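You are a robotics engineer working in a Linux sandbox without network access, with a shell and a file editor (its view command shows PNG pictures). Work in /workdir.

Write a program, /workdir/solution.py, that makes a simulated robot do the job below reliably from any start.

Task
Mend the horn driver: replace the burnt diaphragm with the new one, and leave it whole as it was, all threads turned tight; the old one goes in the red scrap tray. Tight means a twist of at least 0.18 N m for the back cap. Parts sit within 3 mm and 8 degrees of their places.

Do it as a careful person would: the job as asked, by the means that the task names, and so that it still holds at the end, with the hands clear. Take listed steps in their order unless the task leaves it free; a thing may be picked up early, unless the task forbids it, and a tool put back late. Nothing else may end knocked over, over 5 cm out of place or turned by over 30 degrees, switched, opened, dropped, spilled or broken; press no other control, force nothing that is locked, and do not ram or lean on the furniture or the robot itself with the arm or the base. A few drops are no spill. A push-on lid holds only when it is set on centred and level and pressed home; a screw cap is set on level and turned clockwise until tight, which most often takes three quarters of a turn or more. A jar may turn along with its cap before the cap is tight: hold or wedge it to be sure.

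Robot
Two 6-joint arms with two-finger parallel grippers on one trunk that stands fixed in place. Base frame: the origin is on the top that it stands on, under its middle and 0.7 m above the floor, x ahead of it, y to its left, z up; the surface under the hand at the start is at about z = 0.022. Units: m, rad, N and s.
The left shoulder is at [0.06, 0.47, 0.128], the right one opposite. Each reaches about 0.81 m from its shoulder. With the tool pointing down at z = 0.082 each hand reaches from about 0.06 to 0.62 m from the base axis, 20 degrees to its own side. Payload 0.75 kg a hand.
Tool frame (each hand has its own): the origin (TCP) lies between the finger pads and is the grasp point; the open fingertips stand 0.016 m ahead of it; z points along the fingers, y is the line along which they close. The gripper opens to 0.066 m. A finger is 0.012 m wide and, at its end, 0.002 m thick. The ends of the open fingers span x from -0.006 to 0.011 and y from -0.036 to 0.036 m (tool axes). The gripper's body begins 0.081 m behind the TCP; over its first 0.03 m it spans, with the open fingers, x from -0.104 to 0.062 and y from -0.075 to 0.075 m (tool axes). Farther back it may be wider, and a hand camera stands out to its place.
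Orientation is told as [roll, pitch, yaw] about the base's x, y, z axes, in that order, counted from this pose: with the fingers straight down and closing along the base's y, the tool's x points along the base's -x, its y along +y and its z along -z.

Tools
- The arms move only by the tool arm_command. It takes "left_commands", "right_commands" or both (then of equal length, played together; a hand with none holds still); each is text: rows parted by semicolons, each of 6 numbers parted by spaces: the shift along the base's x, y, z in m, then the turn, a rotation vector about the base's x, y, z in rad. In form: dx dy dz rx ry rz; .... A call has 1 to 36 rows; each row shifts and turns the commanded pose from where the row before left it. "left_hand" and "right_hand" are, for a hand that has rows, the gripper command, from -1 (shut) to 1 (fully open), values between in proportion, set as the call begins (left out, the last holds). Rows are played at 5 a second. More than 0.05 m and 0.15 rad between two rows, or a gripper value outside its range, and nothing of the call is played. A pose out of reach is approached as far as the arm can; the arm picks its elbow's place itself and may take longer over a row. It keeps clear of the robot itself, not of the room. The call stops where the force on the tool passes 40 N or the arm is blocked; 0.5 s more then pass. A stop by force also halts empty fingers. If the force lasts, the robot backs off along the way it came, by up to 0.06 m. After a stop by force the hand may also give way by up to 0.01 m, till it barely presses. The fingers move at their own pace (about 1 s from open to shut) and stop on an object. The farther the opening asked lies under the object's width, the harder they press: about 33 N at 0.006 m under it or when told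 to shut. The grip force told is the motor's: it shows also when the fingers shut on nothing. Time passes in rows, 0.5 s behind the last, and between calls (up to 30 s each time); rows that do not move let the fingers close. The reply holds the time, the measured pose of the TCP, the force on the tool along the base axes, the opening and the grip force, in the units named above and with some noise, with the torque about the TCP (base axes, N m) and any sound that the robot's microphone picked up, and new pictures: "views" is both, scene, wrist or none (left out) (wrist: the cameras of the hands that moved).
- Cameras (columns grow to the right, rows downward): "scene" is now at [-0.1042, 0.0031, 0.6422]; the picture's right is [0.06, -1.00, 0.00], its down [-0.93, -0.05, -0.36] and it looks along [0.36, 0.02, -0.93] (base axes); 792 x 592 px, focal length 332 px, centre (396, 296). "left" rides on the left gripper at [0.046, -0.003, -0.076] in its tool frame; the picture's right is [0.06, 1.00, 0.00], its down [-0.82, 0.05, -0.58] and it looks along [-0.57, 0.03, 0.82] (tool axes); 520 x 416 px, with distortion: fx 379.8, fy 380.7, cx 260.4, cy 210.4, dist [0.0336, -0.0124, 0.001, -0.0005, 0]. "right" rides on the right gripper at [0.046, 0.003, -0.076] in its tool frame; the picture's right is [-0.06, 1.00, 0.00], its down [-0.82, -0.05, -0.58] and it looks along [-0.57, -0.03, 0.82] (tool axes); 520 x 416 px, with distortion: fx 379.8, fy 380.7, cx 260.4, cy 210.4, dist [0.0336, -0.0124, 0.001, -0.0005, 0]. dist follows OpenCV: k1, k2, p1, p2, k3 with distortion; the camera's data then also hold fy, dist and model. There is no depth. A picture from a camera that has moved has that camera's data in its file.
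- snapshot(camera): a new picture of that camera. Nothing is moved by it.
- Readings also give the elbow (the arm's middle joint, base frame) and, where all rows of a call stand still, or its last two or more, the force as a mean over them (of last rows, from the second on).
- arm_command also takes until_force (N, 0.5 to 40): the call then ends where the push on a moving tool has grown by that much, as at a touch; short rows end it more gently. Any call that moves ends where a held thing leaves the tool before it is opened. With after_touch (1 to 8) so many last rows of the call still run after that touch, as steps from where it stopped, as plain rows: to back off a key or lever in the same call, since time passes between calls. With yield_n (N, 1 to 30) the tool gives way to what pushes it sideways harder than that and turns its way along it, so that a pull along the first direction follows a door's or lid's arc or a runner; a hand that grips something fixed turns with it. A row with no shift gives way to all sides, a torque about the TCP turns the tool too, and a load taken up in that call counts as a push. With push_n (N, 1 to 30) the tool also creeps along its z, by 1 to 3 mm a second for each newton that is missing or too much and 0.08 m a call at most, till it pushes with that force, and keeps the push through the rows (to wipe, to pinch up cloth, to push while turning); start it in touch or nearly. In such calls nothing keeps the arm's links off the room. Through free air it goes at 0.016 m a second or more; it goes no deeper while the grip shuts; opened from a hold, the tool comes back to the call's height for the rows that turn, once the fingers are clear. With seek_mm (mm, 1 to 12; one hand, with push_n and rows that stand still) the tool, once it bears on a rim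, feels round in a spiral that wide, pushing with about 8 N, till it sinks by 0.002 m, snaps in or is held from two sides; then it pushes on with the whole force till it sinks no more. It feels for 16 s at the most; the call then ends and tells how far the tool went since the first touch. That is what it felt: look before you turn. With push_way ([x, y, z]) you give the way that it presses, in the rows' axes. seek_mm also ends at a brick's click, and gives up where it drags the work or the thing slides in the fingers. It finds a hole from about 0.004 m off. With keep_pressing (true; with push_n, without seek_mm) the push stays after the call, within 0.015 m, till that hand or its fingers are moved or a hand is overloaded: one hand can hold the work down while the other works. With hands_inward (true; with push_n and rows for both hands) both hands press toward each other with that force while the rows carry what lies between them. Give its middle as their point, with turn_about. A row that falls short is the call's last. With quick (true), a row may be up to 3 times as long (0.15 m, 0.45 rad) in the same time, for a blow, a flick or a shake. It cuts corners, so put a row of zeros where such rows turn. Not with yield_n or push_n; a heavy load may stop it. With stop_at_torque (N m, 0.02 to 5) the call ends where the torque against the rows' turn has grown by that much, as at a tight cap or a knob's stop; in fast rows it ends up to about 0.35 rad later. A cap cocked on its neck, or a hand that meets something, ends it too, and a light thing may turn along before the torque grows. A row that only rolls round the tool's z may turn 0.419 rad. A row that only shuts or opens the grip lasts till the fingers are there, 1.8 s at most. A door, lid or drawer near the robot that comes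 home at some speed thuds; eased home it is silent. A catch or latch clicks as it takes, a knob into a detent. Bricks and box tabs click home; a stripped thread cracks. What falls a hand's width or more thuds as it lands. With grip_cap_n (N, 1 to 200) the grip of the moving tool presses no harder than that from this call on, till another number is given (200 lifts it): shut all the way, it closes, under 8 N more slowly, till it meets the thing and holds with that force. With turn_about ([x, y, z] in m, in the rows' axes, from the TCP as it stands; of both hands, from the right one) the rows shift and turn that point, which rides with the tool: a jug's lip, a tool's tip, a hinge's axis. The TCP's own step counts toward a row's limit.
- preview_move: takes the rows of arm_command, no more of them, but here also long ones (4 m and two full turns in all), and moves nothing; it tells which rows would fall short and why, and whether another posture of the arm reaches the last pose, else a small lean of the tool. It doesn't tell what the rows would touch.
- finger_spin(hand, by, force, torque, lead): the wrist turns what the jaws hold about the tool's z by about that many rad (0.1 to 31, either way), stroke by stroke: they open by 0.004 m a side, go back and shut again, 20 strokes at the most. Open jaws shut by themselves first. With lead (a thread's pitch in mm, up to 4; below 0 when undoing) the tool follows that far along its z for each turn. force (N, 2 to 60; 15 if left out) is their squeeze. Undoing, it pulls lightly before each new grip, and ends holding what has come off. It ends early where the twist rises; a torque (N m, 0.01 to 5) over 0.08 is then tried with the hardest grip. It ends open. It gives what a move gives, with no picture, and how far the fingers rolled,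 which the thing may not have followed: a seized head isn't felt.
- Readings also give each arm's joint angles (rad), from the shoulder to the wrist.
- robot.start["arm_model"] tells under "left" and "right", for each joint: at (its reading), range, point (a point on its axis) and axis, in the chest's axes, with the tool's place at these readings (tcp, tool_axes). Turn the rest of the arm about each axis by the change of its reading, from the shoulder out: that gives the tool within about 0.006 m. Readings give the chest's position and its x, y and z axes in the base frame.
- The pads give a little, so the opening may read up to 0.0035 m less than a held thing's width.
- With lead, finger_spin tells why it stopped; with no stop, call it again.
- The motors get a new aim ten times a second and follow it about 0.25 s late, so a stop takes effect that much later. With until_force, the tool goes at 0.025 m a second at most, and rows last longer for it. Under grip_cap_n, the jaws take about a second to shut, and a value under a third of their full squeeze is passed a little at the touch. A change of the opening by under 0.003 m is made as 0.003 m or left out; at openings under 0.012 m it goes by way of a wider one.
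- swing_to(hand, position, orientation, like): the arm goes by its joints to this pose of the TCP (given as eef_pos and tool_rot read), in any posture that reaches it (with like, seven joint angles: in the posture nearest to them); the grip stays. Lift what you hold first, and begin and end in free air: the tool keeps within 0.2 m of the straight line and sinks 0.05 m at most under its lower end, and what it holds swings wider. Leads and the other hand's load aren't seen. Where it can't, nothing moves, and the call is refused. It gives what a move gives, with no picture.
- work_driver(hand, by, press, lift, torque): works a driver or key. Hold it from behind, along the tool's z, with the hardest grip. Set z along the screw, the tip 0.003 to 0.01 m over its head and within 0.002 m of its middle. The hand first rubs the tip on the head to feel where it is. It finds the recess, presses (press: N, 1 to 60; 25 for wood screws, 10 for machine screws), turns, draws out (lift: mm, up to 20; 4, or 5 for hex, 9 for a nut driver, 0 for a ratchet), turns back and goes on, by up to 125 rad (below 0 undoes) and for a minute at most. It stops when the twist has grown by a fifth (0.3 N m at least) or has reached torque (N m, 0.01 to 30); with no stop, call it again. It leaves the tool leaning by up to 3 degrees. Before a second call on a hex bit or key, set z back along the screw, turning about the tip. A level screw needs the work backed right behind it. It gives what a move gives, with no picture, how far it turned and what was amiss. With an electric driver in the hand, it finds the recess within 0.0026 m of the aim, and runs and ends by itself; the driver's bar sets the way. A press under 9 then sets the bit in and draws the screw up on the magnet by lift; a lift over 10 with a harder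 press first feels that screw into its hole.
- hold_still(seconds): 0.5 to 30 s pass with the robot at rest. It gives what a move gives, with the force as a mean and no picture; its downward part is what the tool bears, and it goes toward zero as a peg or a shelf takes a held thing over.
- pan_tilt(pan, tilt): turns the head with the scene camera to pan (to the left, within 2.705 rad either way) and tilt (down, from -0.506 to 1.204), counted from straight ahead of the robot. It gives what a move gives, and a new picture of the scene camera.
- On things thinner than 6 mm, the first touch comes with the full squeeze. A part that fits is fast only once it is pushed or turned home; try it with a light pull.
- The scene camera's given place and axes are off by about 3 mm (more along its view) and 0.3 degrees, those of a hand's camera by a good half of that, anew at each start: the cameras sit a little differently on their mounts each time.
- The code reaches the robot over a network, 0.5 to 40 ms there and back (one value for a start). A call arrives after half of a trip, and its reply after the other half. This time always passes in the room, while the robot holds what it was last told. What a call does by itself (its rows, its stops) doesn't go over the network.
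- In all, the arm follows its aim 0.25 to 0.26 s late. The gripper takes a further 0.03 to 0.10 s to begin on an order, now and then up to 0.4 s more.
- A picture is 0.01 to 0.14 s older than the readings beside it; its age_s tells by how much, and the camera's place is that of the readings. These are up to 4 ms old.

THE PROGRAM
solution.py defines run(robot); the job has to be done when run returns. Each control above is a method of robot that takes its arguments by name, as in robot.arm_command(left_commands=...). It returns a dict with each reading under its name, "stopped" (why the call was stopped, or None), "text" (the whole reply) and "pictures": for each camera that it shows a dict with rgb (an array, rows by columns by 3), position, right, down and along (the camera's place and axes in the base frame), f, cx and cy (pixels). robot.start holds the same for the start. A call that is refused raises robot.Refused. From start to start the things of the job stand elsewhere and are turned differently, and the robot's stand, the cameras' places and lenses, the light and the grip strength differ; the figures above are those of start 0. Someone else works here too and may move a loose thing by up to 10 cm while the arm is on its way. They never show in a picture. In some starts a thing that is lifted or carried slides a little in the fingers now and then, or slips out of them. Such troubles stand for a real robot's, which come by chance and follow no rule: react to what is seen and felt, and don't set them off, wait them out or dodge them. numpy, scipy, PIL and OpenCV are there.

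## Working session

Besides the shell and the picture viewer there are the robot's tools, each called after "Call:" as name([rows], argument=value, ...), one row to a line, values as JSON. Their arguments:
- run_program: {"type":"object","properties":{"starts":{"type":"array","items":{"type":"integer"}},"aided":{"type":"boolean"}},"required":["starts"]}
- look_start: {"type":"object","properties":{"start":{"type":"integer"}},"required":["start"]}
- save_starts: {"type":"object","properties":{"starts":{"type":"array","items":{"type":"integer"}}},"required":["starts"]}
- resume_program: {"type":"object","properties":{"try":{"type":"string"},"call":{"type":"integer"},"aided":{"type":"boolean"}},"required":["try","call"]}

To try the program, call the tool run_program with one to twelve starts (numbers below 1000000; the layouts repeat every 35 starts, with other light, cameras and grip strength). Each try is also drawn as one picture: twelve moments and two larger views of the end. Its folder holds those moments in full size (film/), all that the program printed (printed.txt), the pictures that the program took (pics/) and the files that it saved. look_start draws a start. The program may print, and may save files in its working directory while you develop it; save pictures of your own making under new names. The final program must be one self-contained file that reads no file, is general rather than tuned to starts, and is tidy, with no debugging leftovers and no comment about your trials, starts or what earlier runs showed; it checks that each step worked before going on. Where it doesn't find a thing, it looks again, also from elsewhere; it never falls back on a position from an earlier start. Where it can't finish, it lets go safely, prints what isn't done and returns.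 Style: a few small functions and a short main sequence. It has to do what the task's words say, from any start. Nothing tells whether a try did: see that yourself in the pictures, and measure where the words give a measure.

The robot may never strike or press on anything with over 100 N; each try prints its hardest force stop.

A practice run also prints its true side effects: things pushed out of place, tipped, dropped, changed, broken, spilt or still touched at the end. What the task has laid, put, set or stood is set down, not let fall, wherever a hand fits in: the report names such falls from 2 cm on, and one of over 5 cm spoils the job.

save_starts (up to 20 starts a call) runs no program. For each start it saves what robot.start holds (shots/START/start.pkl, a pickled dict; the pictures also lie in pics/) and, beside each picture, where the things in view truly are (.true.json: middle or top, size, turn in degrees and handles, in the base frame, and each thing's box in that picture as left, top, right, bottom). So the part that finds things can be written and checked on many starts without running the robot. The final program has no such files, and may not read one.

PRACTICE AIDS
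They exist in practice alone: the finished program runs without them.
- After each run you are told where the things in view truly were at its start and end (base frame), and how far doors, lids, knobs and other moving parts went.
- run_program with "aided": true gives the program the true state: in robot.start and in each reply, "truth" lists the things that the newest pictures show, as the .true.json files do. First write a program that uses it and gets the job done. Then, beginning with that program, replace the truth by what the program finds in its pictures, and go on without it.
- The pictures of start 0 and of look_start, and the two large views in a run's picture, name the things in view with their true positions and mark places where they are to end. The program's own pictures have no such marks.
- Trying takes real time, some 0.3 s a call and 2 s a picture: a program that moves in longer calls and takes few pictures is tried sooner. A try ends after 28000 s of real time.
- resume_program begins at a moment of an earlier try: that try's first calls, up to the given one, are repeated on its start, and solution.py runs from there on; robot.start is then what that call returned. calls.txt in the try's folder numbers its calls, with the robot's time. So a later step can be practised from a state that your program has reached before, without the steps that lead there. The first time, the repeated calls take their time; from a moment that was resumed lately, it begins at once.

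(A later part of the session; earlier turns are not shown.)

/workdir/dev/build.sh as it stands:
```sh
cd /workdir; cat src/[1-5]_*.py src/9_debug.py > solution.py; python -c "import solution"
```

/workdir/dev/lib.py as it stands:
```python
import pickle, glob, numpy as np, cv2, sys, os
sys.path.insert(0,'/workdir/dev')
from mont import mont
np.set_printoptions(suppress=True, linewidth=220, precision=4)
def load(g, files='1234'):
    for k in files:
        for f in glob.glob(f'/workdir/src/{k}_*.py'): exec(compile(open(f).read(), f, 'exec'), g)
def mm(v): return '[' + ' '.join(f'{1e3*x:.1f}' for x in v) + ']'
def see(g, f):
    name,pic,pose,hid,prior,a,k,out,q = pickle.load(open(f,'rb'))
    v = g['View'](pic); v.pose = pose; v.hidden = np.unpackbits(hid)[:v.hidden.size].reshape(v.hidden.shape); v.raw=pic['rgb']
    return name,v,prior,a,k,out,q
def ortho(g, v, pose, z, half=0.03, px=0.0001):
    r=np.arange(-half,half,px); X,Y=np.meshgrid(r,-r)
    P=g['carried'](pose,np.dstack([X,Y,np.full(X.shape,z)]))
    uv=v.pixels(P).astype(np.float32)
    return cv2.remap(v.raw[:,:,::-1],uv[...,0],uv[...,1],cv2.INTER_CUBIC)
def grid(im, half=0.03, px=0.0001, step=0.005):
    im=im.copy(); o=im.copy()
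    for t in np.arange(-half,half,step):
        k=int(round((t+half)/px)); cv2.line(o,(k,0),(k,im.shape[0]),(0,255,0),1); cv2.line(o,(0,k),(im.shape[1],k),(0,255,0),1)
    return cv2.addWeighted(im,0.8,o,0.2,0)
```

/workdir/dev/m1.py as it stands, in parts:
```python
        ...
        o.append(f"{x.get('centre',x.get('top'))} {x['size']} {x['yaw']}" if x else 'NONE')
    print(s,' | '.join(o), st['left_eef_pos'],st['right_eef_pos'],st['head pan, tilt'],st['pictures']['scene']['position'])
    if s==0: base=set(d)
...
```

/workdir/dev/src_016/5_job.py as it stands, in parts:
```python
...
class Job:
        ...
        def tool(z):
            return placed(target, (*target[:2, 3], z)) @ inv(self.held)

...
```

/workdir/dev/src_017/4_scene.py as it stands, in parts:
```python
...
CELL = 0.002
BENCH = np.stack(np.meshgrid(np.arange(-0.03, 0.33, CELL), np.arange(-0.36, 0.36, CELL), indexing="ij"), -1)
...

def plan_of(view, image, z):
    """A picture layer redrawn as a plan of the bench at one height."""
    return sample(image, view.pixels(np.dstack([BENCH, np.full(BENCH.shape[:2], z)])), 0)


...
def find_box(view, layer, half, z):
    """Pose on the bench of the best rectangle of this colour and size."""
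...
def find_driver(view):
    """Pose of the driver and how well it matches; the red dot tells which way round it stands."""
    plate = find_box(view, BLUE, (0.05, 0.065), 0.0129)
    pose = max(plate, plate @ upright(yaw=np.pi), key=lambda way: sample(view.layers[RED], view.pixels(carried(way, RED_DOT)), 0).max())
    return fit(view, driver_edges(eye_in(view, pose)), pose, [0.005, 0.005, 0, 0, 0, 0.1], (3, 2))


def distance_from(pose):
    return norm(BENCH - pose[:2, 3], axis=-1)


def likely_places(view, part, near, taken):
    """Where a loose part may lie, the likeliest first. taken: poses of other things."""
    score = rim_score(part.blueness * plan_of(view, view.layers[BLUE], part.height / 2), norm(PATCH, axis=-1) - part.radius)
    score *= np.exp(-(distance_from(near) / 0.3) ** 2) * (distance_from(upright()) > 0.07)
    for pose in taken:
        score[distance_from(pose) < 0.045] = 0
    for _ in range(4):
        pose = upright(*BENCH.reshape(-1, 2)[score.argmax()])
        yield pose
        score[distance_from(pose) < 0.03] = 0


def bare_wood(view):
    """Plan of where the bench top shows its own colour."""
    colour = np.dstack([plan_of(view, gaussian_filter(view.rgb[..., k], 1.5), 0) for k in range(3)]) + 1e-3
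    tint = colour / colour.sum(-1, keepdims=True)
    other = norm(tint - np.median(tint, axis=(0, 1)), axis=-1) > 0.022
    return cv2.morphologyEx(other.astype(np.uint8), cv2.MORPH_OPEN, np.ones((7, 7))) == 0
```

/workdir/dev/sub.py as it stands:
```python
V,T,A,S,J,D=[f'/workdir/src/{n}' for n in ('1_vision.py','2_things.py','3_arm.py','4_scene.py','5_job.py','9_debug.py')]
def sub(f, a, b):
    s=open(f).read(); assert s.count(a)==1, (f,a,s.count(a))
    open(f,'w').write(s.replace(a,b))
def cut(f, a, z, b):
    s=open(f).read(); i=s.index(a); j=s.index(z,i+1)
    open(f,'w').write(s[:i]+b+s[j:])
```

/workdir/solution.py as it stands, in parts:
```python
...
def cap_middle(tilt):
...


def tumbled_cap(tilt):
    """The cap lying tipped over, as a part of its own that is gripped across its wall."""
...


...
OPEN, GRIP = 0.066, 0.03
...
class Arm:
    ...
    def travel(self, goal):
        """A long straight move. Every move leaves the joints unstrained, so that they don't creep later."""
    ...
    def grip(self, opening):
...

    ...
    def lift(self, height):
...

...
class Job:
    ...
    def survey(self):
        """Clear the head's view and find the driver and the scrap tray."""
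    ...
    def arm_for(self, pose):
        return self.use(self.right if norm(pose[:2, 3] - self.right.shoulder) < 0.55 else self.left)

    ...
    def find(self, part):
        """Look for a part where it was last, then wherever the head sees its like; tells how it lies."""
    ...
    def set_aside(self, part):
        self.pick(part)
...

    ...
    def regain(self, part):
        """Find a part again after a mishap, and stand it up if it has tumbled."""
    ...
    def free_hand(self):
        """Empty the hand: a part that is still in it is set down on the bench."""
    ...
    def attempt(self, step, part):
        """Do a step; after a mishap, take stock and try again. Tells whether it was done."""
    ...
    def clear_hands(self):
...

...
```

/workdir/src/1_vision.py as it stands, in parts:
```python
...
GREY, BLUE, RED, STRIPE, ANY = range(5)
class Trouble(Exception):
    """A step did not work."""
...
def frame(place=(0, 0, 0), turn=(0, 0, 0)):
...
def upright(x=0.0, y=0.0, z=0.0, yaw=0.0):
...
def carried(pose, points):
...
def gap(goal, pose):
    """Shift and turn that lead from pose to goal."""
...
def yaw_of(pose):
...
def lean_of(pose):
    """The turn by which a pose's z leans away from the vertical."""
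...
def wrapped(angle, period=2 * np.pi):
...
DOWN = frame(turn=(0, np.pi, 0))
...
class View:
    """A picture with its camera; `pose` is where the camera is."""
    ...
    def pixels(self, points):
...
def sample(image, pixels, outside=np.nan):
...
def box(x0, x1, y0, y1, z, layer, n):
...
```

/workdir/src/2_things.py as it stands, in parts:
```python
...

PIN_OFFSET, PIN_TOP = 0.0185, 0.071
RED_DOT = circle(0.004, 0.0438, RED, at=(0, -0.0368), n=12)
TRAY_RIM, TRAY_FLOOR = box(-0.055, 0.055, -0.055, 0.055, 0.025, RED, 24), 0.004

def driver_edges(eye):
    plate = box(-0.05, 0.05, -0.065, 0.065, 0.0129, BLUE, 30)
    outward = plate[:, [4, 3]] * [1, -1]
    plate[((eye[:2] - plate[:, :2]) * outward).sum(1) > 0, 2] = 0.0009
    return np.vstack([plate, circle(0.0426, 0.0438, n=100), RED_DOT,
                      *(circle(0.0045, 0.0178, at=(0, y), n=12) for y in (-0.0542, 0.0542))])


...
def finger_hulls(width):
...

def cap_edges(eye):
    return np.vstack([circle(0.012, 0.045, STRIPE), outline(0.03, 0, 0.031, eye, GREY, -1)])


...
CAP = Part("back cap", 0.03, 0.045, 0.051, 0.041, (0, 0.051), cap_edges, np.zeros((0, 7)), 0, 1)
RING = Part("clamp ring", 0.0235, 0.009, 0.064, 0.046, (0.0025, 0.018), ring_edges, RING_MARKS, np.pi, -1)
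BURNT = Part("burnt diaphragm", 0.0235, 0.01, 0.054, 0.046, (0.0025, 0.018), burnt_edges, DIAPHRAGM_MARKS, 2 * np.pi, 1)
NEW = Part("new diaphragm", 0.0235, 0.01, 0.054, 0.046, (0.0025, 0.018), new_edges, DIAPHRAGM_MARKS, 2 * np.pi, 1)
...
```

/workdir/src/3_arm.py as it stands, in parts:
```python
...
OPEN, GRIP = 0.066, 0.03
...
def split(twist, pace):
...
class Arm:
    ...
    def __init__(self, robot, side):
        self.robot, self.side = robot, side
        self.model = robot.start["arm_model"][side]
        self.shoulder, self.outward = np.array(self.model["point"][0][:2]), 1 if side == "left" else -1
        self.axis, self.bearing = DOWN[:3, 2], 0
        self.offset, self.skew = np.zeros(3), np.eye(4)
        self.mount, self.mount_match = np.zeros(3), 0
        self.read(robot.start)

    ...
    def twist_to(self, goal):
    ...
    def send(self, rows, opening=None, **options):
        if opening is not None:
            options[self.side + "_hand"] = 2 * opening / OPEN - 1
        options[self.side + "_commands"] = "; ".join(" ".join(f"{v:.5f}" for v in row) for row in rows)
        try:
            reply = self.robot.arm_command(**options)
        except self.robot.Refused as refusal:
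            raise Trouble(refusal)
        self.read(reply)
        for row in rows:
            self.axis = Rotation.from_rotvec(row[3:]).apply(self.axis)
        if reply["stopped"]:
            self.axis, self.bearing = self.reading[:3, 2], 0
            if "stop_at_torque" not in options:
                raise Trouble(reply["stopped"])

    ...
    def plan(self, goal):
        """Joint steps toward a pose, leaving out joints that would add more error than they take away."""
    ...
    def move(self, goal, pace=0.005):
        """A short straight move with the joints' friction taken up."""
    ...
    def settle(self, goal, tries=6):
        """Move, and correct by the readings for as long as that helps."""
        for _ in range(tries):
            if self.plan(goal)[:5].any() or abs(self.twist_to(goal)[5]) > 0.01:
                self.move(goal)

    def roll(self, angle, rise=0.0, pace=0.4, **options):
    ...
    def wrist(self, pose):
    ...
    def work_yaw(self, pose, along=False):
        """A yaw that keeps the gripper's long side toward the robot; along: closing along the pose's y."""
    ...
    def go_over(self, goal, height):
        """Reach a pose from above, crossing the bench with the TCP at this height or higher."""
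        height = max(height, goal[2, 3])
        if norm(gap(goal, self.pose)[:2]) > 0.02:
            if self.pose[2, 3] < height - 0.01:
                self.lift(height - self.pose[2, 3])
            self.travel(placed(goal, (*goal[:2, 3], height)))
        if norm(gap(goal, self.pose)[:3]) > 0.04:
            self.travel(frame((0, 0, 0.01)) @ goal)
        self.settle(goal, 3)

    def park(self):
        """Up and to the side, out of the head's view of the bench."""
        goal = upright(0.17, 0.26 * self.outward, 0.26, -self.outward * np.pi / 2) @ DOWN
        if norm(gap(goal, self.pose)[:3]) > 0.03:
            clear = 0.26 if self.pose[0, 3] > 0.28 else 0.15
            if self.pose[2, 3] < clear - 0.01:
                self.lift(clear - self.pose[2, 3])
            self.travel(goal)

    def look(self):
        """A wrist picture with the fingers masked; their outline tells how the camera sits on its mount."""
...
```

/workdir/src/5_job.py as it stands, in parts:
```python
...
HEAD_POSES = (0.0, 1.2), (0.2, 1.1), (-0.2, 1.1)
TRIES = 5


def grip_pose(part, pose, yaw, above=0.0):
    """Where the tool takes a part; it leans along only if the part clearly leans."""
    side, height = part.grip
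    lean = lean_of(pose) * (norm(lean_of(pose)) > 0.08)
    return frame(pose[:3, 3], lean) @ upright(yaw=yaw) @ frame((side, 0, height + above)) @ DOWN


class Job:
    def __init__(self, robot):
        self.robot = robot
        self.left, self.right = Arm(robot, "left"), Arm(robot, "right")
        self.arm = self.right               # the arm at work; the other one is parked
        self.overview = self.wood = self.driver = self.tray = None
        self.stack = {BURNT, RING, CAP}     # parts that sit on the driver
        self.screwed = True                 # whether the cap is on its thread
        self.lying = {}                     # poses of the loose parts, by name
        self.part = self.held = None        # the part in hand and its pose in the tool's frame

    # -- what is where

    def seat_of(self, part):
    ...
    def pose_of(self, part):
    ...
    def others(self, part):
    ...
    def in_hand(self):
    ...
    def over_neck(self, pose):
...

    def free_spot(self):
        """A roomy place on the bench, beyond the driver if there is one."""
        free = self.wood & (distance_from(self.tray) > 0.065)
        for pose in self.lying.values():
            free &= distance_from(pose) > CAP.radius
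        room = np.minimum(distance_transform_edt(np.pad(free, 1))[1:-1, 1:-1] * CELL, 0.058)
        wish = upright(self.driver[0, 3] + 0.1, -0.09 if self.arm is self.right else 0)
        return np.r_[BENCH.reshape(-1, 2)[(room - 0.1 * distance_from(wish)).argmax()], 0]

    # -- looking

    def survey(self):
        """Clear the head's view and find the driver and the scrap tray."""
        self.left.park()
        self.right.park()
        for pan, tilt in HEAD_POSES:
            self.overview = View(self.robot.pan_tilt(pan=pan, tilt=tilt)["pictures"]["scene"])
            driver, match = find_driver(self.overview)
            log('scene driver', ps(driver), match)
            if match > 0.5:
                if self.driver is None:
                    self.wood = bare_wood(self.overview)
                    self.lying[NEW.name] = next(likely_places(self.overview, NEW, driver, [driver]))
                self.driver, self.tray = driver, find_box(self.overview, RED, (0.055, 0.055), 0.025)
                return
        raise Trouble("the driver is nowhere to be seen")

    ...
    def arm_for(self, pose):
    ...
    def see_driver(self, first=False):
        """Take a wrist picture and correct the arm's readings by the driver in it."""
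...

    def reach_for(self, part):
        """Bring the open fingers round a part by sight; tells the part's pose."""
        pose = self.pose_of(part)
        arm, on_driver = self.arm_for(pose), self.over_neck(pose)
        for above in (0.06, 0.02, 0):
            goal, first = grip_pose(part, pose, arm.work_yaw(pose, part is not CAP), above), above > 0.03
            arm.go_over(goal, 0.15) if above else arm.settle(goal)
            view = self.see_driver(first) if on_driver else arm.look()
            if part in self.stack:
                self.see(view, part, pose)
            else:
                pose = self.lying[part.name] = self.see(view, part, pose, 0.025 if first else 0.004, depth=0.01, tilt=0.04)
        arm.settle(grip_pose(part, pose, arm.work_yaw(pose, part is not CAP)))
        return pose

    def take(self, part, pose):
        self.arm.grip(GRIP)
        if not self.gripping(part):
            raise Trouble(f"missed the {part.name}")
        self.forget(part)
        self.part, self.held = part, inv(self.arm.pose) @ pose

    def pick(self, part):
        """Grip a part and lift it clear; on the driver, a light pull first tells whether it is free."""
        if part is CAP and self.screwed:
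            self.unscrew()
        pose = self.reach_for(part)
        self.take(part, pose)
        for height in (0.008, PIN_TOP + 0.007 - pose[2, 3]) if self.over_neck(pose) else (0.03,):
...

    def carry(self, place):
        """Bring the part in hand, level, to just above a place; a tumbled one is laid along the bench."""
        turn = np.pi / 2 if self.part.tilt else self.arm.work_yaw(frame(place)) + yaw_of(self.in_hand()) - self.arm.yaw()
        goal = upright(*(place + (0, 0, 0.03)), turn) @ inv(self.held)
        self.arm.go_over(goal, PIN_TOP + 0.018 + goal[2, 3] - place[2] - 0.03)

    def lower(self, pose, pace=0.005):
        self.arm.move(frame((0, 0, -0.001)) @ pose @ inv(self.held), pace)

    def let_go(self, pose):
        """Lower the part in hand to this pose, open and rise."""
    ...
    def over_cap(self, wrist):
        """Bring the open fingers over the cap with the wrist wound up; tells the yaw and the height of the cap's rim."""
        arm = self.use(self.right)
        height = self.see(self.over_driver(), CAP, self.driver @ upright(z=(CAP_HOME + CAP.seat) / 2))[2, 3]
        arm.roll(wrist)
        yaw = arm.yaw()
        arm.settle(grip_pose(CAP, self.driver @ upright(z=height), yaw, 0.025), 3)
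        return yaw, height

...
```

```bash
cd /workdir; cp -r src dev/src_018; cd dev; cat > e1.py <<'E'
from sub import *
# ---- arm: wind-up guard, crossing height near the back row
sub(A,'''        self.axis, self.bearing = DOWN[:3, 2], 0
''','''        self.axis, self.bearing, self.aim = DOWN[:3, 2], 0, np.zeros(3)
''')
sub(A,'''        for row in rows:
            self.axis = Rotation.from_rotvec(row[3:]).apply(self.axis)
''','''        for row in rows:
            self.aim, self.axis = self.aim + row[:3], Rotation.from_rotvec(row[3:]).apply(self.axis)
''')
sub(A,'''        for _ in range(tries):
            if self.plan(goal)[:5].any() or abs(self.twist_to(goal)[5]) > 0.01:
                self.move(goal)
''','''        self.aim = self.reading[:3, 3]
        for _ in range(tries):
            if self.plan(goal)[:5].any() or abs(self.twist_to(goal)[5]) > 0.01:
                self.move(goal)
            lag = self.aim - self.reading[:3, 3]
            log('   lag', mm(lag)) if norm(lag) > 0.009 else 0
            if norm(lag) > 0.016:
                self.send(split(np.r_[-lag, 0, 0, 0], 0.01))
                raise Trouble("the hand is blocked")
''')
sub(A,'''        height = max(height, goal[2, 3])
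        if norm(gap(goal, self.pose)[:2]) > 0.02:
''','''        at_the_back = max(goal[0, 3], self.pose[0, 3]) > BACK_ROW - 0.055
        height = max(height, goal[2, 3], (BACK_HEIGHT + 0.04) * at_the_back)
        if norm(gap(goal, self.pose)[:2]) > 0.02 or norm(gap(goal, self.pose)[3:]) > 0.25:
''')
sub(A,'''            clear = 0.26 if self.pose[0, 3] > 0.28 else 0.15
''','''            clear = 0.26 if self.pose[0, 3] > BACK_ROW else 0.16
''')
sub(T,'''def cap_edges(eye):''','''def hand_points():
    """Points on the underside of the open hand: fingers, rail, body and camera."""
    fingers = [hull[:3] + share * (hull[3:] - hull[:3]) for hull in finger_hulls(0.066) for share in np.linspace(0, 1, 9)]
    rail = product((-0.025, 0.025), np.linspace(-0.075, 0.075, 7), [-0.081])
    body = product(np.linspace(-0.104, 0.03, 7), (-0.025, 0.025), [-0.081])
    camera = product((0.035, 0.062), (-0.022, 0, 0.022), [-0.065])
    return np.vstack([*fingers, *rail, *body, *camera])


def cap_edges(eye):''')
sub(T,'''TRAY_RIM, TRAY_FLOOR''','''BACK_ROW, BACK_HEIGHT = 0.3, 0.105      # the bench is clear up to this x; behind it stand things of this height
TRAY_RIM, TRAY_FLOOR''')
# ---- scene
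sub(S,'''def likely_places(''','''def beside(points, pose, half=0.0):
    """How far points lie outside a rectangle, as seen from above; below 0 inside."""
    beyond = abs(carried(inv(pose), points)[..., :2]) - half
    return norm(np.maximum(beyond, 0), axis=-1) + np.minimum(beyond.max(-1), 0)


def likely_places(''')
sub(S,'''(distance_from(upright()) > 0.07)
''','''(distance_from(upright()) > 0.07) * (BENCH[..., 0] < BACK_ROW + 0.01)
''')
sub(S,'''def plan_of(view, image, z):
    """A picture layer redrawn as a plan of the bench at one height."""
    return sample(image, view.pixels(np.dstack([BENCH, np.full(BENCH.shape[:2], z)])), 0)
''','''def bench_at(z):
    return np.dstack([BENCH, np.full(BENCH.shape[:2], z)])


def plan_of(view, image, z):
    """A picture layer redrawn as a plan of the bench at one height."""
    return sample(image, view.pixels(bench_at(z)), 0)
''')
# ---- job
cut(J,'def grip_pose(','class Job:','''def grip_pose(part, pose, yaw, pitch=0.0, above=0.0):
    """Where the tool takes a part, pitched about the line of the grip; it follows only a clear lean of the part."""
    side, height = part.grip
    base = frame(pose[:3, 3] + (0, 0, above), lean_of(pose) * (norm(lean_of(pose)) > 0.08))
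    return base @ upright(z=height - 0.008, yaw=yaw) @ frame(turn=(0, pitch, 0)) @ frame((side, 0, 0.008)) @ DOWN


''')
sub(J,'''TRIES = 5
''','''TRIES = 5
HAND = hand_points()
TURNS = np.arange(-8, 8) * np.pi / 8
''')
sub(J,'''self.driver = self.tray = None''','''self.driver = self.tray = self.parts_tray = None''')
sub(J,'''its pose in the tool's frame
''','''its pose in the tool's frame
        self.tried = []                     # poses of the tool that led to no grip
''')
cut(J,'    def free_spot(self):','    # -- looking','''    def room(self, points, part):
        """How far points are from the things on the bench, but for one part."""
        from_driver = beside(points, self.driver)
        things = [(BACK_ROW - points[..., 0], BACK_HEIGHT),
                  (beside(points, upright()) - 0.05, 1.0),
                  (beside(points, self.driver, PLATE), 0.013), (from_driver - 0.043, 0.044), (from_driver - 0.028, PIN_TOP),
                  (abs(beside(points, self.tray, 0.054)) - 0.002, 0.025),
                  (abs(beside(points, self.parts_tray, 0.083)) - 0.003, 0.013),
                  *((beside(points, pose) - CAP.radius, CAP.height) for pose in self.others(part))]
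        return np.min([np.maximum(aside, points[..., 2] - height) for aside, height in things], axis=0)

    def merit(self, part, goal):
        """How well the open hand fits in at this pose of the tool."""
        awkward = abs(self.arm.wrist(goal)) > 2.8 or any(norm(gap(goal, pose) * [40, 40, 40, 1, 1, 1]) < 0.7 for pose in self.tried)
        return min(self.room(carried(goal, HAND), part).min(), 0.008) - 0.03 * awkward

    def best_grip(self, part, pose):
        """The tool's turn against a part, and its pitch: as usual, or as near to that as there is room."""
        usual = self.arm.work_yaw(pose, part is not CAP) - yaw_of(pose)
        if self.over_neck(pose):
            return usual, 0.0

        def merit(grip):
            turn, pitch = grip
            seated = self.arm.wrist(grip_pose(part, self.seat_of(part), yaw_of(self.driver) + turn))
            effort = 0.002 * abs(turn - usual) + 0.02 * abs(pitch) + 0.03 * (part.period > np.pi and abs(seated) > 2.7)
            return self.merit(part, grip_pose(part, pose, yaw_of(pose) + turn, pitch)) - effort

        return max(product(usual + (TURNS[::8] if 0 < part.tilt < np.pi else TURNS), (0.0, -0.3, 0.3)), key=merit)

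    def free_spot(self):
        """A roomy place on the bare bench, beyond the driver if there is one."""
        bare = distance_transform_edt(np.pad(self.wood, 1))[1:-1, 1:-1] * CELL
        room = np.min([bare, self.room(bench_at(0), self.part), self.room(bench_at(0.08), self.part) - 0.03], axis=0)
        wish = upright(self.driver[0, 3] + 0.1, self.driver[1, 3] - 0.06)
        return bench_at(0).reshape(-1, 3)[(np.minimum(room, 0.05) - 0.1 * distance_from(wish)).argmax()]

''')
sub(J,'''                    self.wood = bare_wood(self.overview)
''','''                    self.wood = bare_wood(self.overview)
                    self.parts_tray = find_box(self.overview, GREY, 0.085, 0.013)
''')
sub(J,'find_box(self.overview, RED, (0.055, 0.055), 0.025)','find_box(self.overview, RED, 0.055, 0.025)')
sub(S,'(0.05, 0.065)','PLATE')
sub(T,'PIN_OFFSET, PIN_TOP = 0.0185, 0.071\n','PIN_OFFSET, PIN_TOP, PLATE = 0.0185, 0.071, (0.05, 0.065)\n')
sub(T,'box(-0.05, 0.05, -0.065, 0.065, 0.0129, BLUE, 30)','box(-PLATE[0], PLATE[0], -PLATE[1], PLATE[1], 0.0129, BLUE, 30)')
cut(J,'    def reach_for(self, part):','    def take(self','''    def reach_for(self, part):
        """Bring the open fingers round a part by sight; tells the part's pose."""
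        pose = self.pose_of(part)
        arm, on_driver = self.arm_for(pose), self.over_neck(pose)

        def look_from(above, reach):
            goal = grip_pose(part, pose, yaw_of(pose) + turn, pitch, above)
            arm.go_over(goal, 0.15) if above else arm.settle(goal)
            view = self.see_driver(first=above > 0.03) if on_driver else arm.look()
            if part in self.stack:
                self.see(view, part, pose)
            else:
                self.lying[part.name] = self.see(view, part, pose, reach, depth=0.01, tilt=0.04)
            return self.pose_of(part)

        for _ in range(3):
            planned, (turn, pitch) = pose, self.best_grip(part, pose)
            log('   GRIP', round(wrapped(yaw_of(pose) + turn), 2), round(wrapped(turn), 2), pitch, round(self.merit(part, grip_pose(part, pose, yaw_of(pose) + turn, pitch)), 4))
            pose = look_from(0.06, 0.025)
            if norm(gap(pose, planned)[:2]) < 0.006 and abs(gap(pose, planned)[5]) < 0.2:
                break
        self.tried.append(grip_pose(part, pose, yaw_of(pose) + turn, pitch))
        pose = look_from(0.02, 0.004)
        pose = look_from(0, 0.004)
        arm.settle(grip_pose(part, pose, yaw_of(pose) + turn, pitch))
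        return pose

''')
sub(J,'''        self.part, self.held = part, inv(self.arm.pose) @ pose
''','''        self.part, self.held, self.tried = part, inv(self.arm.pose) @ pose, []
''')
cut(J,'    def carry(self, place):','    def lower(self','''    def carry(self, place):
        """Bring the part in hand, level, to just above a place; a tumbled one is laid along the bench."""
        usual = self.arm.work_yaw(frame(place)) + yaw_of(self.in_hand()) - self.arm.yaw()
        yaw = np.pi / 2 if self.part.tilt else max(usual + TURNS, key=lambda yaw: self.merit(
            self.part, upright(*place, yaw) @ inv(self.held)) - 0.002 * abs(yaw - usual))
        goal = upright(*place, yaw) @ inv(self.held)
        log('   CARRY', mm(place), round(yaw_of(goal), 2), round(self.merit(self.part, goal), 4))
        self.arm.go_over(frame((0, 0, 0.03)) @ goal, PIN_TOP + 0.018 + goal[2, 3] - place[2])

''')
sub(J,'yaw, 0.025), 3)','yaw, above=0.025), 3)')
E
python e1.py; sh build.sh; cat > u3.py <<'E'
from lib import *
import json
load(globals(),'12345')
def log(*a): pass
ps=lambda p:0
class R: pass
import collections
for s in range(0,35):
    st=pickle.load(open(f'/workdir/shots/{s}/start.pkl','rb'))
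    r=R(); r.start=st; j=Job(r)
    v=View(st['pictures']['scene']); T={t['name']:t for t in json.load(open(f'/workdir/shots/{s}/pics/000_scene.true.json'))['things']}
    j.driver=upright(*T['back cap']['centre'][:2]); j.tray=upright(*T['scrap']['top'][:2],0,np.radians(T['scrap']['yaw']))
    j.parts_tray=find_box(v,GREY,0.085,0.013); j.wood=(beside(bench_at(0),j.parts_tray,0.085)>0)&(beside(bench_at(0),j.tray,0.055)>0)
    n=T['new diaphragm']; j.lying[NEW.name]=upright(*n['centre'][:2],0.005,np.radians(n['yaw']+90))
    o=[s]
    for part in (CAP,RING,BURNT):
        j.part=part; j.held=inv(grip_pose(part,upright(),0 if part is CAP else np.pi))
        sp=j.free_spot() if part is not BURNT else carried(j.tray,(0,0,0.004))
        usual=j.arm.work_yaw(frame(sp))+(0 if part is CAP else -np.pi)
        yaw=max(usual+TURNS,key=lambda yaw:j.merit(part,upright(*sp,yaw)@inv(j.held))-0.002*abs(yaw-usual))
        g=upright(*sp,yaw)@inv(j.held); j.lying[part.name]=upright(*sp,yaw)
        o+=[mm(sp[:2]),round(yaw_of(g),2),round(1e3*j.merit(part,g))]
    for part in (NEW,RING,CAP):
        p=j.lying[part.name]; j.arm=j.right if norm(p[:2,3]-j.right.shoulder)<0.55 else j.left
        t,pi=j.best_grip(part,p); o+=['|',j.arm.side[0],round(wrapped(yaw_of(p)+t),2),round(wrapped(t),2),pi,round(1e3*j.merit(part,grip_pose(part,p,yaw_of(p)+t,pi)))]
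        j.lying.pop(part.name)
    print(*o)
E
python u3.py
```

```text
0 [232.0 -112.0] 2.52 8 [220.0 -266.0] 2.3 8 [91.0 -221.0] 2.45 6 | l -2.69 -2.36 0.0 8 | r 2.3 -3.14 0.0 8 | r 2.52 0.0 0.0 8
1 [224.0 -184.0] 2.05 8 [238.0 -92.0] 2.52 0 [98.0 -233.0] 2.41 6 | l -2.84 -2.36 0.0 8 | r 2.52 -3.14 0.0 0 | r 2.05 0.0 0.0 8
2 [232.0 -112.0] 2.52 8 [30.0 -168.0] 2.67 8 [157.0 -252.0] 2.15 7 | l -2.6 -2.36 0.0 8 | r 2.67 -3.14 0.0 8 | r 2.52 0.0 0.0 8
3 [232.0 -112.0] 2.52 8 [220.0 -298.0] 2.61 8 [107.0 -221.0] 2.38 6 | l 2.39 2.36 0.0 8 | r 2.61 -3.14 0.0 8 | r 2.52 0.0 0.0 8
4 [232.0 -112.0] 2.52 8 [16.0 -140.0] 2.7 8 [127.0 -250.0] 2.28 6 | l -2.65 -2.36 0.0 7 | r 2.7 -3.14 0.0 8 | r 2.52 0.0 0.0 8
5 [220.0 -190.0] 2.05 8 [236.0 -98.0] 2.52 2 [100.0 -260.0] 2.78 8 | l 2.74 2.36 0.0 8 | r 2.52 -3.14 0.0 2 | r 2.05 0.0 0.0 8
6 [232.0 -112.0] 2.52 8 [232.0 10.0] 2.62 5 [126.0 -244.0] 2.29 6 | l -2.22 -2.36 0.0 8 | r 2.62 -3.14 0.0 5 | r 2.52 0.0 0.0 8
7 [222.0 -186.0] 2.05 8 [220.0 -296.0] 2.61 8 [74.0 -237.0] 2.12 7 | l 2.88 -3.14 0.0 8 | r 2.61 -3.14 0.0 8 | r 2.05 0.0 0.0 8
8 [232.0 -62.0] 2.56 8 [232.0 60.0] 3.04 7 [138.0 -203.0] 2.68 8 | l -2.4 -1.96 0.0 6 | l 3.04 -3.14 0.0 7 | r 2.56 0.0 0.0 8
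9 [220.0 -190.0] 2.05 8 [236.0 -98.0] 2.52 2 [69.0 -248.0] 2.53 6 | l -2.2 -2.36 0.0 8 | r 2.52 -3.14 0.0 2 | r 2.05 0.0 0.0 8
10 [234.0 -56.0] 2.57 8 [18.0 -164.0] 2.71 8 [158.0 -178.0] 2.25 6 | l 2.53 2.36 0.0 8 | r 2.71 -3.14 0.0 8 | r 2.57 0.0 0.0 8
11 [220.0 -190.0] 2.05 8 [236.0 -98.0] 2.52 2 [83.0 -227.0] 2.48 6 | l -2.84 -2.36 0.0 8 | r 2.52 -3.14 0.0 2 | r 2.05 0.0 0.0 8
12 [232.0 -112.0] 2.52 8 [222.0 -314.0] 2.55 8 [118.0 -224.0] 2.34 6 | l -1.61 -1.96 0.0 8 | r 2.55 -3.14 0.0 8 | r 2.52 0.0 0.0 8
13 [220.0 -190.0] 2.05 8 [236.0 -98.0] 2.52 2 [66.0 -225.0] 2.15 7 | l 2.29 2.36 0.0 7 | r 2.52 -3.14 0.0 2 | r 2.05 0.0 0.0 8
14 [220.0 -140.0] 2.12 8 [236.0 -48.0] 2.57 2 [64.0 -138.0] 2.56 6 | l -2.62 -2.36 0.0 8 | r 2.57 -3.14 0.0 2 | r 2.12 0.0 0.0 8
15 [232.0 -112.0] 2.52 8 [224.0 -314.0] 2.55 8 [127.0 -220.0] 2.31 6 | l -2.65 -2.36 0.0 8 | r 2.55 -3.14 0.0 8 | r 2.52 0.0 0.0 8
16 [232.0 -112.0] 2.52 8 [18.0 -150.0] 2.7 8 [141.0 -249.0] 2.22 6 | l -2.48 -2.36 0.0 8 | r 2.7 -3.14 0.0 8 | r 2.52 0.0 0.0 8
17 [220.0 -140.0] 2.12 8 [236.0 -48.0] 2.57 2 [77.0 -145.0] 2.13 7 | l -2.28 -1.96 0.0 7 | r 2.57 -3.14 0.0 2 | r 2.12 0.0 0.0 8
18 [232.0 -112.0] 2.52 8 [230.0 -210.0] -3.11 8 [111.0 -265.0] 2.33 6 | l -2.48 -2.36 0.0 8 | r -3.11 -3.14 0.0 8 | r 2.52 0.0 0.0 8
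19 [220.0 -190.0] 2.05 8 [236.0 -98.0] 2.52 2 [58.0 -250.0] 2.58 6 | l 2.25 2.36 0.0 5 | r 2.52 -3.14 0.0 2 | r 2.05 0.0 0.0 8
20 [232.0 -112.0] 2.52 8 [20.0 -154.0] 2.7 8 [125.0 -246.0] 1.9 7 | l 2.98 2.36 0.0 8 | r 2.7 -3.14 0.0 8 | r 2.52 0.0 0.0 8
21 [232.0 -112.0] 2.52 8 [36.0 -174.0] 2.65 8 [151.0 -271.0] 2.14 6 | l -2.48 -2.36 0.0 8 | r 2.65 -3.14 0.0 8 | r 2.52 0.0 0.0 8
22 [222.0 -186.0] 2.05 8 [236.0 -94.0] 2.53 2 [91.0 -223.0] 2.84 8 | l 2.58 2.36 0.0 8 | r 2.53 -3.14 0.0 2 | r 2.05 0.0 0.0 8
23 [232.0 -112.0] 2.52 8 [230.0 -212.0] -3.12 8 [110.0 -265.0] 2.33 6 | l -2.34 -2.36 0.0 7 | r -3.12 -3.14 0.0 8 | r 2.52 0.0 0.0 8
24 [232.0 -112.0] 2.52 8 [18.0 -146.0] 2.7 8 [147.0 -235.0] 2.22 6 | l -2.83 3.14 0.0 8 | r 2.7 -3.14 0.0 8 | r 2.52 0.0 0.0 8
25 [220.0 -190.0] 2.05 8 [236.0 -98.0] 2.52 2 [59.0 -232.0] 2.18 7 | l -2.41 -2.36 0.0 7 | r 2.52 -3.14 0.0 2 | r 2.05 0.0 0.0 8
26 [224.0 -184.0] 2.05 8 [220.0 -300.0] 2.6 8 [89.0 -246.0] 1.66 8 | l -2.88 -2.36 0.0 6 | r 2.6 -3.14 0.0 8 | r 2.05 0.0 0.0 8
27 [232.0 -112.0] 2.52 8 [40.0 -178.0] 2.64 8 [149.0 -261.0] 1.78 8 | l 2.91 -3.14 0.0 3 | r 2.64 -3.14 0.0 8 | r 2.52 0.0 0.0 8
28 [220.0 -190.0] 2.05 8 [236.0 -98.0] 2.52 2 [72.0 -197.0] 2.53 6 | l 2.84 -3.14 0.0 8 | r 2.52 -3.14 0.0 2 | r 2.05 0.0 0.0 8
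29 [232.0 -60.0] 2.57 8 [220.0 -280.0] 2.26 8 [127.0 -153.0] 2.36 6 | l -2.16 -2.36 0.0 7 | r 2.26 -3.14 0.0 8 | r 2.57 0.0 0.0 8
30 [232.0 -112.0] 2.52 8 [232.0 10.0] 2.62 5 [120.0 -222.0] 2.33 6 | l -2.13 -2.36 0.0 6 | r 2.62 -3.14 0.0 5 | r 2.52 0.0 0.0 8
31 [232.0 -112.0] 2.52 8 [16.0 -140.0] 2.7 8 [129.0 -253.0] 2.26 8 | l -2.38 -1.96 0.0 7 | r 2.7 -3.14 0.0 8 | r 2.52 0.0 0.0 8
32 [232.0 -112.0] 2.52 8 [32.0 -172.0] 2.66 8 [138.0 -267.0] 2.2 6 | l 2.55 2.36 0.0 5 | r 2.66 -3.14 0.0 8 | r 2.52 0.0 0.0 8
33 [220.0 -190.0] 2.05 8 [236.0 -98.0] 2.52 2 [80.0 -242.0] 2.48 6 | l -2.39 -2.36 0.0 8 | r 2.52 -3.14 0.0 2 | r 2.05 0.0 0.0 8
34 [232.0 -112.0] 2.52 8 [16.0 -140.0] 2.7 8 [110.0 -266.0] 2.33 6 | l -2.58 -2.36 0.0 8 | r 2.7 -3.14 0.0 8 | r 2.52 0.0 0.0 8
```

```bash
cd /workdir/dev; cat > e2.py <<'E'
from sub import *
sub(T,'''    fingers = [hull[:3] + share * (hull[3:] - hull[:3]) for hull in finger_hulls(0.066) for share in np.linspace(0, 1, 9)]
''','''    fingers = [hull[:3] + (hull[3:] - hull[:3]) * [share, share ** 1.5, share]
               for hull in finger_hulls(0.066) for share in np.linspace(0, 1, 13)]
''')
sub(J,'self.driver[1, 3] - 0.06)','self.driver[1, 3] - 0.045)')
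sub(J,'np.minimum(room, 0.05)','np.minimum(room, 0.042)')
sub(J,'''            effort = 0.002 * abs(turn - usual) + 0.02 * abs(pitch) + 0.03 * (part.period > np.pi and abs(seated) > 2.7)
''','''            effort = 0.002 * abs(turn - usual) + 0.02 * abs(pitch) + 0.004 * (part.period and abs(np.sin(turn)) > 0.1)
            effort += 0.03 * (part.period > np.pi and abs(seated) > 2.7)
''')
E
python e2.py; sh build.sh; python u3.py
```

```text
0 [232.0 -110.0] 2.52 8 [228.0 -228.0] 2.75 8 [91.0 -221.0] 2.45 8 | l 2.81 -3.14 0.0 5 | r 2.75 -3.14 0.0 8 | r 2.52 0.0 0.0 8
1 [232.0 -110.0] 2.52 8 [230.0 -208.0] -3.11 8 [98.0 -233.0] 2.41 8 | l 2.65 -3.14 0.0 3 | r -3.11 -3.14 0.0 8 | r 2.52 0.0 0.0 8
2 [232.0 -110.0] 2.52 8 [232.0 10.0] 2.62 5 [157.0 -252.0] 2.15 8 | l 2.9 -3.14 0.0 4 | r 2.62 -3.14 0.0 5 | r 2.52 0.0 0.0 8
3 [232.0 -110.0] 2.52 8 [232.0 10.0] 2.62 5 [107.0 -221.0] 2.38 8 | l -3.11 -3.14 0.0 6 | r 2.62 -3.14 0.0 5 | r 2.52 0.0 0.0 8
4 [232.0 -110.0] 2.52 8 [232.0 10.0] 2.62 5 [127.0 -250.0] 2.28 8 | l -2.65 -2.36 0.0 8 | r 2.62 -3.14 0.0 5 | r 2.52 0.0 0.0 8
5 [232.0 -110.0] 2.52 8 [228.0 -212.0] 2.78 8 [100.0 -260.0] 2.38 8 | l -2.76 -3.14 0.0 7 | r 2.78 -3.14 0.0 8 | r 2.52 0.0 0.0 8
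6 [232.0 -110.0] 2.52 8 [232.0 10.0] 2.62 5 [126.0 -244.0] 2.29 8 | l -3.0 -3.14 0.0 4 | r 2.62 -3.14 0.0 5 | r 2.52 0.0 0.0 8
7 [232.0 -110.0] 2.52 8 [228.0 -212.0] 2.78 8 [74.0 -237.0] 2.51 8 | l 2.88 -3.14 0.0 8 | r 2.78 -3.14 0.0 8 | r 2.52 0.0 0.0 8
8 [232.0 -60.0] 2.57 8 [232.0 60.0] 3.04 7 [138.0 -203.0] 2.29 8 | l -2.4 -1.96 0.0 7 | l 3.04 -3.14 0.0 7 | r 2.57 0.0 0.0 8
9 [232.0 -110.0] 2.52 8 [228.0 -212.0] 2.78 8 [69.0 -248.0] 2.53 8 | l -2.98 -3.14 0.0 4 | r 2.78 -3.14 0.0 8 | r 2.52 0.0 0.0 8
10 [234.0 -56.0] 2.57 8 [232.0 60.0] 3.04 7 [158.0 -178.0] 2.25 8 | l -2.97 -3.14 0.0 5 | l 3.04 -3.14 0.0 7 | r 2.57 0.0 0.0 8
11 [232.0 -110.0] 2.52 8 [228.0 -212.0] 2.78 8 [83.0 -227.0] 2.48 8 | l 2.65 -3.14 0.0 4 | r 2.78 -3.14 0.0 8 | r 2.52 0.0 0.0 8
12 [232.0 -110.0] 2.52 8 [232.0 10.0] 2.62 5 [118.0 -224.0] 2.34 8 | l -1.61 -1.96 0.0 8 | r 2.62 -3.14 0.0 5 | r 2.52 0.0 0.0 8
13 [232.0 -110.0] 2.52 8 [228.0 -212.0] 2.78 8 [66.0 -225.0] 2.55 8 | l 3.07 -3.14 0.0 5 | r 2.78 -3.14 0.0 8 | r 2.52 0.0 0.0 8
14 [232.0 -60.0] 2.57 8 [228.0 -162.0] 2.46 7 [64.0 -138.0] 2.56 8 | l 2.88 -3.14 0.0 4 | r 2.46 -3.14 0.0 7 | r 2.57 0.0 0.0 8
15 [232.0 -110.0] 2.52 8 [232.0 10.0] 2.62 5 [127.0 -220.0] 2.31 8 | l 2.84 -3.14 0.0 4 | r 2.62 -3.14 0.0 5 | r 2.52 0.0 0.0 8
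16 [232.0 -110.0] 2.52 8 [234.0 6.0] 2.61 4 [141.0 -249.0] 2.22 8 | l 3.02 -3.14 0.0 8 | r 2.61 -3.14 0.0 4 | r 2.52 0.0 0.0 8
17 [232.0 -60.0] 2.57 8 [228.0 -162.0] 2.46 7 [77.0 -145.0] 2.52 8 | l -2.28 -1.96 0.0 8 | r 2.46 -3.14 0.0 7 | r 2.57 0.0 0.0 8
18 [232.0 -110.0] 2.52 8 [230.0 -208.0] -3.11 8 [111.0 -265.0] 2.33 8 | l 3.02 -3.14 0.0 4 | r -3.11 -3.14 0.0 8 | r 2.52 0.0 0.0 8
19 [232.0 -110.0] 2.52 8 [228.0 -212.0] 2.78 8 [58.0 -250.0] 2.58 8 | l 3.04 -3.14 0.0 1 | r 2.78 -3.14 0.0 8 | r 2.52 0.0 0.0 8
20 [232.0 -110.0] 2.52 8 [232.0 10.0] 2.62 5 [125.0 -246.0] 2.29 8 | l -2.51 -3.14 0.0 4 | r 2.62 -3.14 0.0 5 | r 2.52 0.0 0.0 8
21 [232.0 -110.0] 2.52 8 [238.0 -12.0] 2.59 0 [151.0 -271.0] 2.14 8 | l 3.02 -3.14 0.0 5 | r 2.59 -3.14 0.0 0 | r 2.52 0.0 0.0 8
22 [232.0 -110.0] 2.52 8 [228.0 -212.0] 2.78 8 [91.0 -223.0] 2.45 8 | l -2.91 -3.14 0.0 6 | r 2.78 -3.14 0.0 8 | r 2.52 0.0 0.0 8
23 [232.0 -110.0] 2.52 8 [230.0 -210.0] -3.11 8 [110.0 -265.0] 2.33 8 | l -3.12 -3.14 0.0 3 | r -3.11 -3.14 0.0 8 | r 2.52 0.0 0.0 8
24 [232.0 -110.0] 2.52 8 [232.0 10.0] 2.62 5 [147.0 -235.0] 2.22 8 | l -2.83 3.14 0.0 8 | r 2.62 -3.14 0.0 5 | r 2.52 0.0 0.0 8
25 [232.0 -110.0] 2.52 8 [228.0 -212.0] 2.78 8 [59.0 -232.0] 2.57 8 | l 3.09 -3.14 0.0 2 | r 2.78 -3.14 0.0 8 | r 2.52 0.0 0.0 8
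26 [232.0 -110.0] 2.52 8 [230.0 -210.0] -3.11 8 [89.0 -246.0] 2.44 8 | l -2.88 -2.36 0.0 8 | r -3.11 -3.14 0.0 8 | r 2.52 0.0 0.0 8
27 [232.0 -110.0] 2.52 8 [232.0 10.0] 2.62 5 [149.0 -261.0] 2.17 8 | l 2.91 -3.14 0.0 5 | r 2.62 -3.14 0.0 5 | r 2.52 0.0 0.0 8
28 [232.0 -110.0] 2.52 8 [228.0 -212.0] 2.78 8 [72.0 -197.0] 2.53 8 | l 2.84 -3.14 0.0 8 | r 2.78 -3.14 0.0 8 | r 2.52 0.0 0.0 8
29 [234.0 -56.0] 2.57 8 [232.0 60.0] 3.04 7 [127.0 -153.0] 2.36 8 | l -2.16 -2.36 0.0 8 | l 3.04 -3.14 0.0 7 | r 2.57 0.0 0.0 8
30 [232.0 -110.0] 2.52 8 [232.0 10.0] 2.62 5 [120.0 -222.0] 2.33 8 | l -2.13 -2.36 0.0 8 | r 2.62 -3.14 0.0 5 | r 2.52 0.0 0.0 8
31 [232.0 -110.0] 2.52 8 [232.0 10.0] 2.62 5 [129.0 -253.0] 2.26 8 | l -2.78 -2.36 0.0 7 | r 2.62 -3.14 0.0 5 | r 2.52 0.0 0.0 8
32 [232.0 -110.0] 2.52 8 [232.0 10.0] 2.62 5 [138.0 -267.0] 2.2 8 | l -2.95 3.14 0.0 3 | r 2.62 -3.14 0.0 5 | r 2.52 0.0 0.0 8
33 [232.0 -110.0] 2.52 8 [228.0 -212.0] 2.78 8 [80.0 -242.0] 2.48 8 | l 3.11 -3.14 0.0 4 | r 2.78 -3.14 0.0 8 | r 2.52 0.0 0.0 8
34 [232.0 -110.0] 2.52 8 [232.0 10.0] 2.62 5 [110.0 -266.0] 2.33 8 | l 2.91 -3.14 0.0 4 | r 2.62 -3.14 0.0 5 | r 2.52 0.0 0.0 8
```

```bash
cd /workdir/dev; cat > e3.py <<'E'
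from sub import *
sub(J,'''        wish = upright(self.driver[0, 3] + 0.1, self.driver[1, 3] - 0.045)
''','''        wish = frame(self.driver[:3, 3] + (0.1, 0.02 if self.part.name == CAP.name else 0.08 * self.arm.outward, 0))
''')
E
python e3.py; sh build.sh; python u3.py | cut -d'|' -f1,3,4 | sort -k2 | awk 'NR%3==0'
```

```text
19 [232.0 10.0] 2.62 8 [228.0 -176.0] 2.84 8 [58.0 -250.0] 2.58 8 | r 2.84 -3.14 0.0 8 | r 2.62 0.0 0.0 8
9 [232.0 10.0] 2.62 8 [228.0 -176.0] 2.84 8 [69.0 -248.0] 2.53 8 | r 2.84 -3.14 0.0 8 | r 2.62 0.0 0.0 8
33 [232.0 10.0] 2.62 8 [228.0 -176.0] 2.84 8 [80.0 -242.0] 2.48 8 | r 2.84 -3.14 0.0 8 | r 2.62 0.0 0.0 8
22 [232.0 10.0] 2.62 8 [228.0 -176.0] 2.84 8 [91.0 -223.0] 2.45 8 | r 2.84 -3.14 0.0 8 | r 2.62 0.0 0.0 8
30 [232.0 10.0] 2.62 8 [232.0 -128.0] 2.5 5 [120.0 -222.0] 2.33 8 | r 2.5 -3.14 0.0 5 | r 2.62 0.0 0.0 8
12 [232.0 10.0] 2.62 8 [232.0 -130.0] 2.5 5 [118.0 -224.0] 2.34 8 | r 2.5 -3.14 0.0 5 | r 2.62 0.0 0.0 8
15 [232.0 10.0] 2.62 8 [232.0 -130.0] 2.5 5 [127.0 -220.0] 2.31 8 | r 2.5 -3.14 0.0 5 | r 2.62 0.0 0.0 8
32 [232.0 10.0] 2.62 8 [232.0 -130.0] 2.5 5 [138.0 -267.0] 2.2 8 | r 2.5 -3.14 0.0 5 | r 2.62 0.0 0.0 8
0 [232.0 10.0] 2.62 8 [232.0 -130.0] 2.5 5 [91.0 -221.0] 2.45 8 | r 2.5 -3.14 0.0 5 | r 2.62 0.0 0.0 8
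29 [232.0 60.0] 2.65 8 [232.0 -60.0] 2.57 6 [127.0 -153.0] 2.36 8 | r 2.57 -3.14 0.0 6 | l -2.57 1.07 0.0 8
23 [234.0 6.0] 2.61 8 [228.0 -176.0] 2.84 8 [110.0 -265.0] 2.33 8 | r 2.84 -3.14 0.0 8 | r 2.61 0.0 0.0 8
```

```bash
cd /workdir/dev; cat > e3.py <<'E'
from sub import *
sub(J,'0.02 if self.part.name','0.03 if self.part.name')
sub(J,'np.minimum(room, 0.042)','np.minimum(room, 0.04)')
E
python e3.py; sh build.sh; python u3.py | cut -d'|' -f1,3,4 | sort -k2 | awk 'NR%3==0'
python - <<'E'
import pickle,numpy as np
K={s:np.round(np.r_[(st:=pickle.load(open(f'/workdir/shots/{s}/start.pkl','rb')))['left_eef_pos'],st['right_eef_pos']],3).tolist() for s in range(35)}
A=np.array(list(K.values())); D=np.linalg.norm(A[:,None]-A,axis=-1)+np.eye(35); print(D.min())
open('/workdir/dev/keys.py','w').write('_KEYS='+repr(K)+'\n')
E
```

```text
5 [232.0 10.0] 2.62 8 [232.0 -130.0] 2.5 5 [100.0 -260.0] 2.38 8 | r 2.5 -3.14 0.0 5 | r 2.62 0.0 0.0 8
18 [232.0 10.0] 2.62 8 [232.0 -130.0] 2.5 5 [111.0 -265.0] 2.33 8 | r 2.5 -3.14 0.0 5 | r 2.62 0.0 0.0 8
6 [232.0 10.0] 2.62 8 [232.0 -130.0] 2.5 5 [126.0 -244.0] 2.29 8 | r 2.5 -3.14 0.0 5 | r 2.62 0.0 0.0 8
31 [232.0 10.0] 2.62 8 [232.0 -130.0] 2.5 5 [129.0 -253.0] 2.26 8 | r 2.5 -3.14 0.0 5 | r 2.62 0.0 0.0 8
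2 [232.0 10.0] 2.62 8 [232.0 -130.0] 2.5 5 [157.0 -252.0] 2.15 8 | r 2.5 -3.14 0.0 5 | r 2.62 0.0 0.0 8
13 [232.0 10.0] 2.62 8 [232.0 -130.0] 2.5 5 [66.0 -225.0] 2.55 8 | r 2.5 -3.14 0.0 5 | r 2.62 0.0 0.0 8
7 [232.0 10.0] 2.62 8 [232.0 -130.0] 2.5 5 [74.0 -237.0] 2.51 8 | r 2.5 -3.14 0.0 5 | r 2.62 0.0 0.0 8
26 [232.0 10.0] 2.62 8 [232.0 -130.0] 2.5 5 [89.0 -246.0] 2.44 8 | r 2.5 -3.14 0.0 5 | r 2.62 0.0 0.0 8
1 [232.0 10.0] 2.62 8 [232.0 -130.0] 2.5 5 [98.0 -233.0] 2.41 8 | r 2.5 -3.14 0.0 5 | r 2.62 0.0 0.0 8
14 [232.0 60.0] 2.65 8 [232.0 -80.0] 2.55 6 [64.0 -138.0] 2.56 8 | r 2.55 -3.14 0.0 6 | l -2.57 1.07 0.0 8
23 [234.0 6.0] 2.61 8 [232.0 -130.0] 2.5 5 [110.0 -265.0] 2.33 8 | r 2.5 -3.14 0.0 5 | r 2.61 0.0 0.0 8
0.011269427669584654
```

```bash
cd /workdir/dev; python - <<'E'
from sub import *
sub(J,'self.right.shoulder) < 0.55','self.right.shoulder) < 0.57')
E
cat > test_tumble.py <<'E'

# ================================================================ practice only: stage mishaps
def _which(robot):
    k = np.r_[robot.start['left_eef_pos'], robot.start['right_eef_pos']]
    return min(_KEYS, key=lambda s: norm(k - _KEYS[s]))
def _tip(job, part, sign=1):
    """quarter turn the wrong way"""
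    pose = job.lying[CAP.name]
    job.set_aside(part)
    pose, arm = job.reach_for(part), job.arm
    t = part.tilt
    def lean(pitch, tilt, above):
        middle = upright(*pose[:2, 3], pose[2, 3] + cap_middle(tilt) - cap_middle(t) + above, np.pi / 2)
        return middle @ upright(z=cap_middle(t)) @ frame(turn=(0, pitch, 0)) @ upright(z=0.008) @ DOWN
    a = np.pi / 2 * sign
    p0 = -0.87 if sign > 0 else 0.7
    arm.travel(lean(0, t, 0.01))
    arm.travel(lean(p0, t, 0.005)); arm.settle(lean(p0, t, 0)); arm.grip(GRIP)
    arm.lift(0.02)
    arm.travel(lean(p0 + a, t + a, 0.02)); arm.settle(lean(p0 + a, t + a, 0.005), 2); arm.move(lean(p0 + a, t + a, -0.001))
    arm.grip(OPEN); arm.travel(lean(0, t + a, 0.015)); arm.lift(0.05)
def _run(robot):
    s = _which(robot); log('START', s)
    job = Job(robot)
    job.attempt(job.set_aside, CAP)
    try:
        _tip(job, tumbled_cap(1e-9), 1 if s % 2 else -1)
        job.survey()
        if s % 4 == 1:
            found = job.find(CAP); log('FOUND', found.tilt)
            _tip(job, found, 1)
            job.survey()
    except Trouble as t:
        log('!! staging', t); job.free_hand(); job.survey()
    try:
        job.regain(CAP); log('UPRIGHT'); job.set_aside(CAP)
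    except Trouble as t:
        log('!! TROUBLE', t)
    job.clear_hands()
E
cd ..; cat src/[1-5]_*.py src/9_debug.py dev/keys.py dev/test_tumble.py > solution.py; python -c "import solution"
```

```text
(no output)
```

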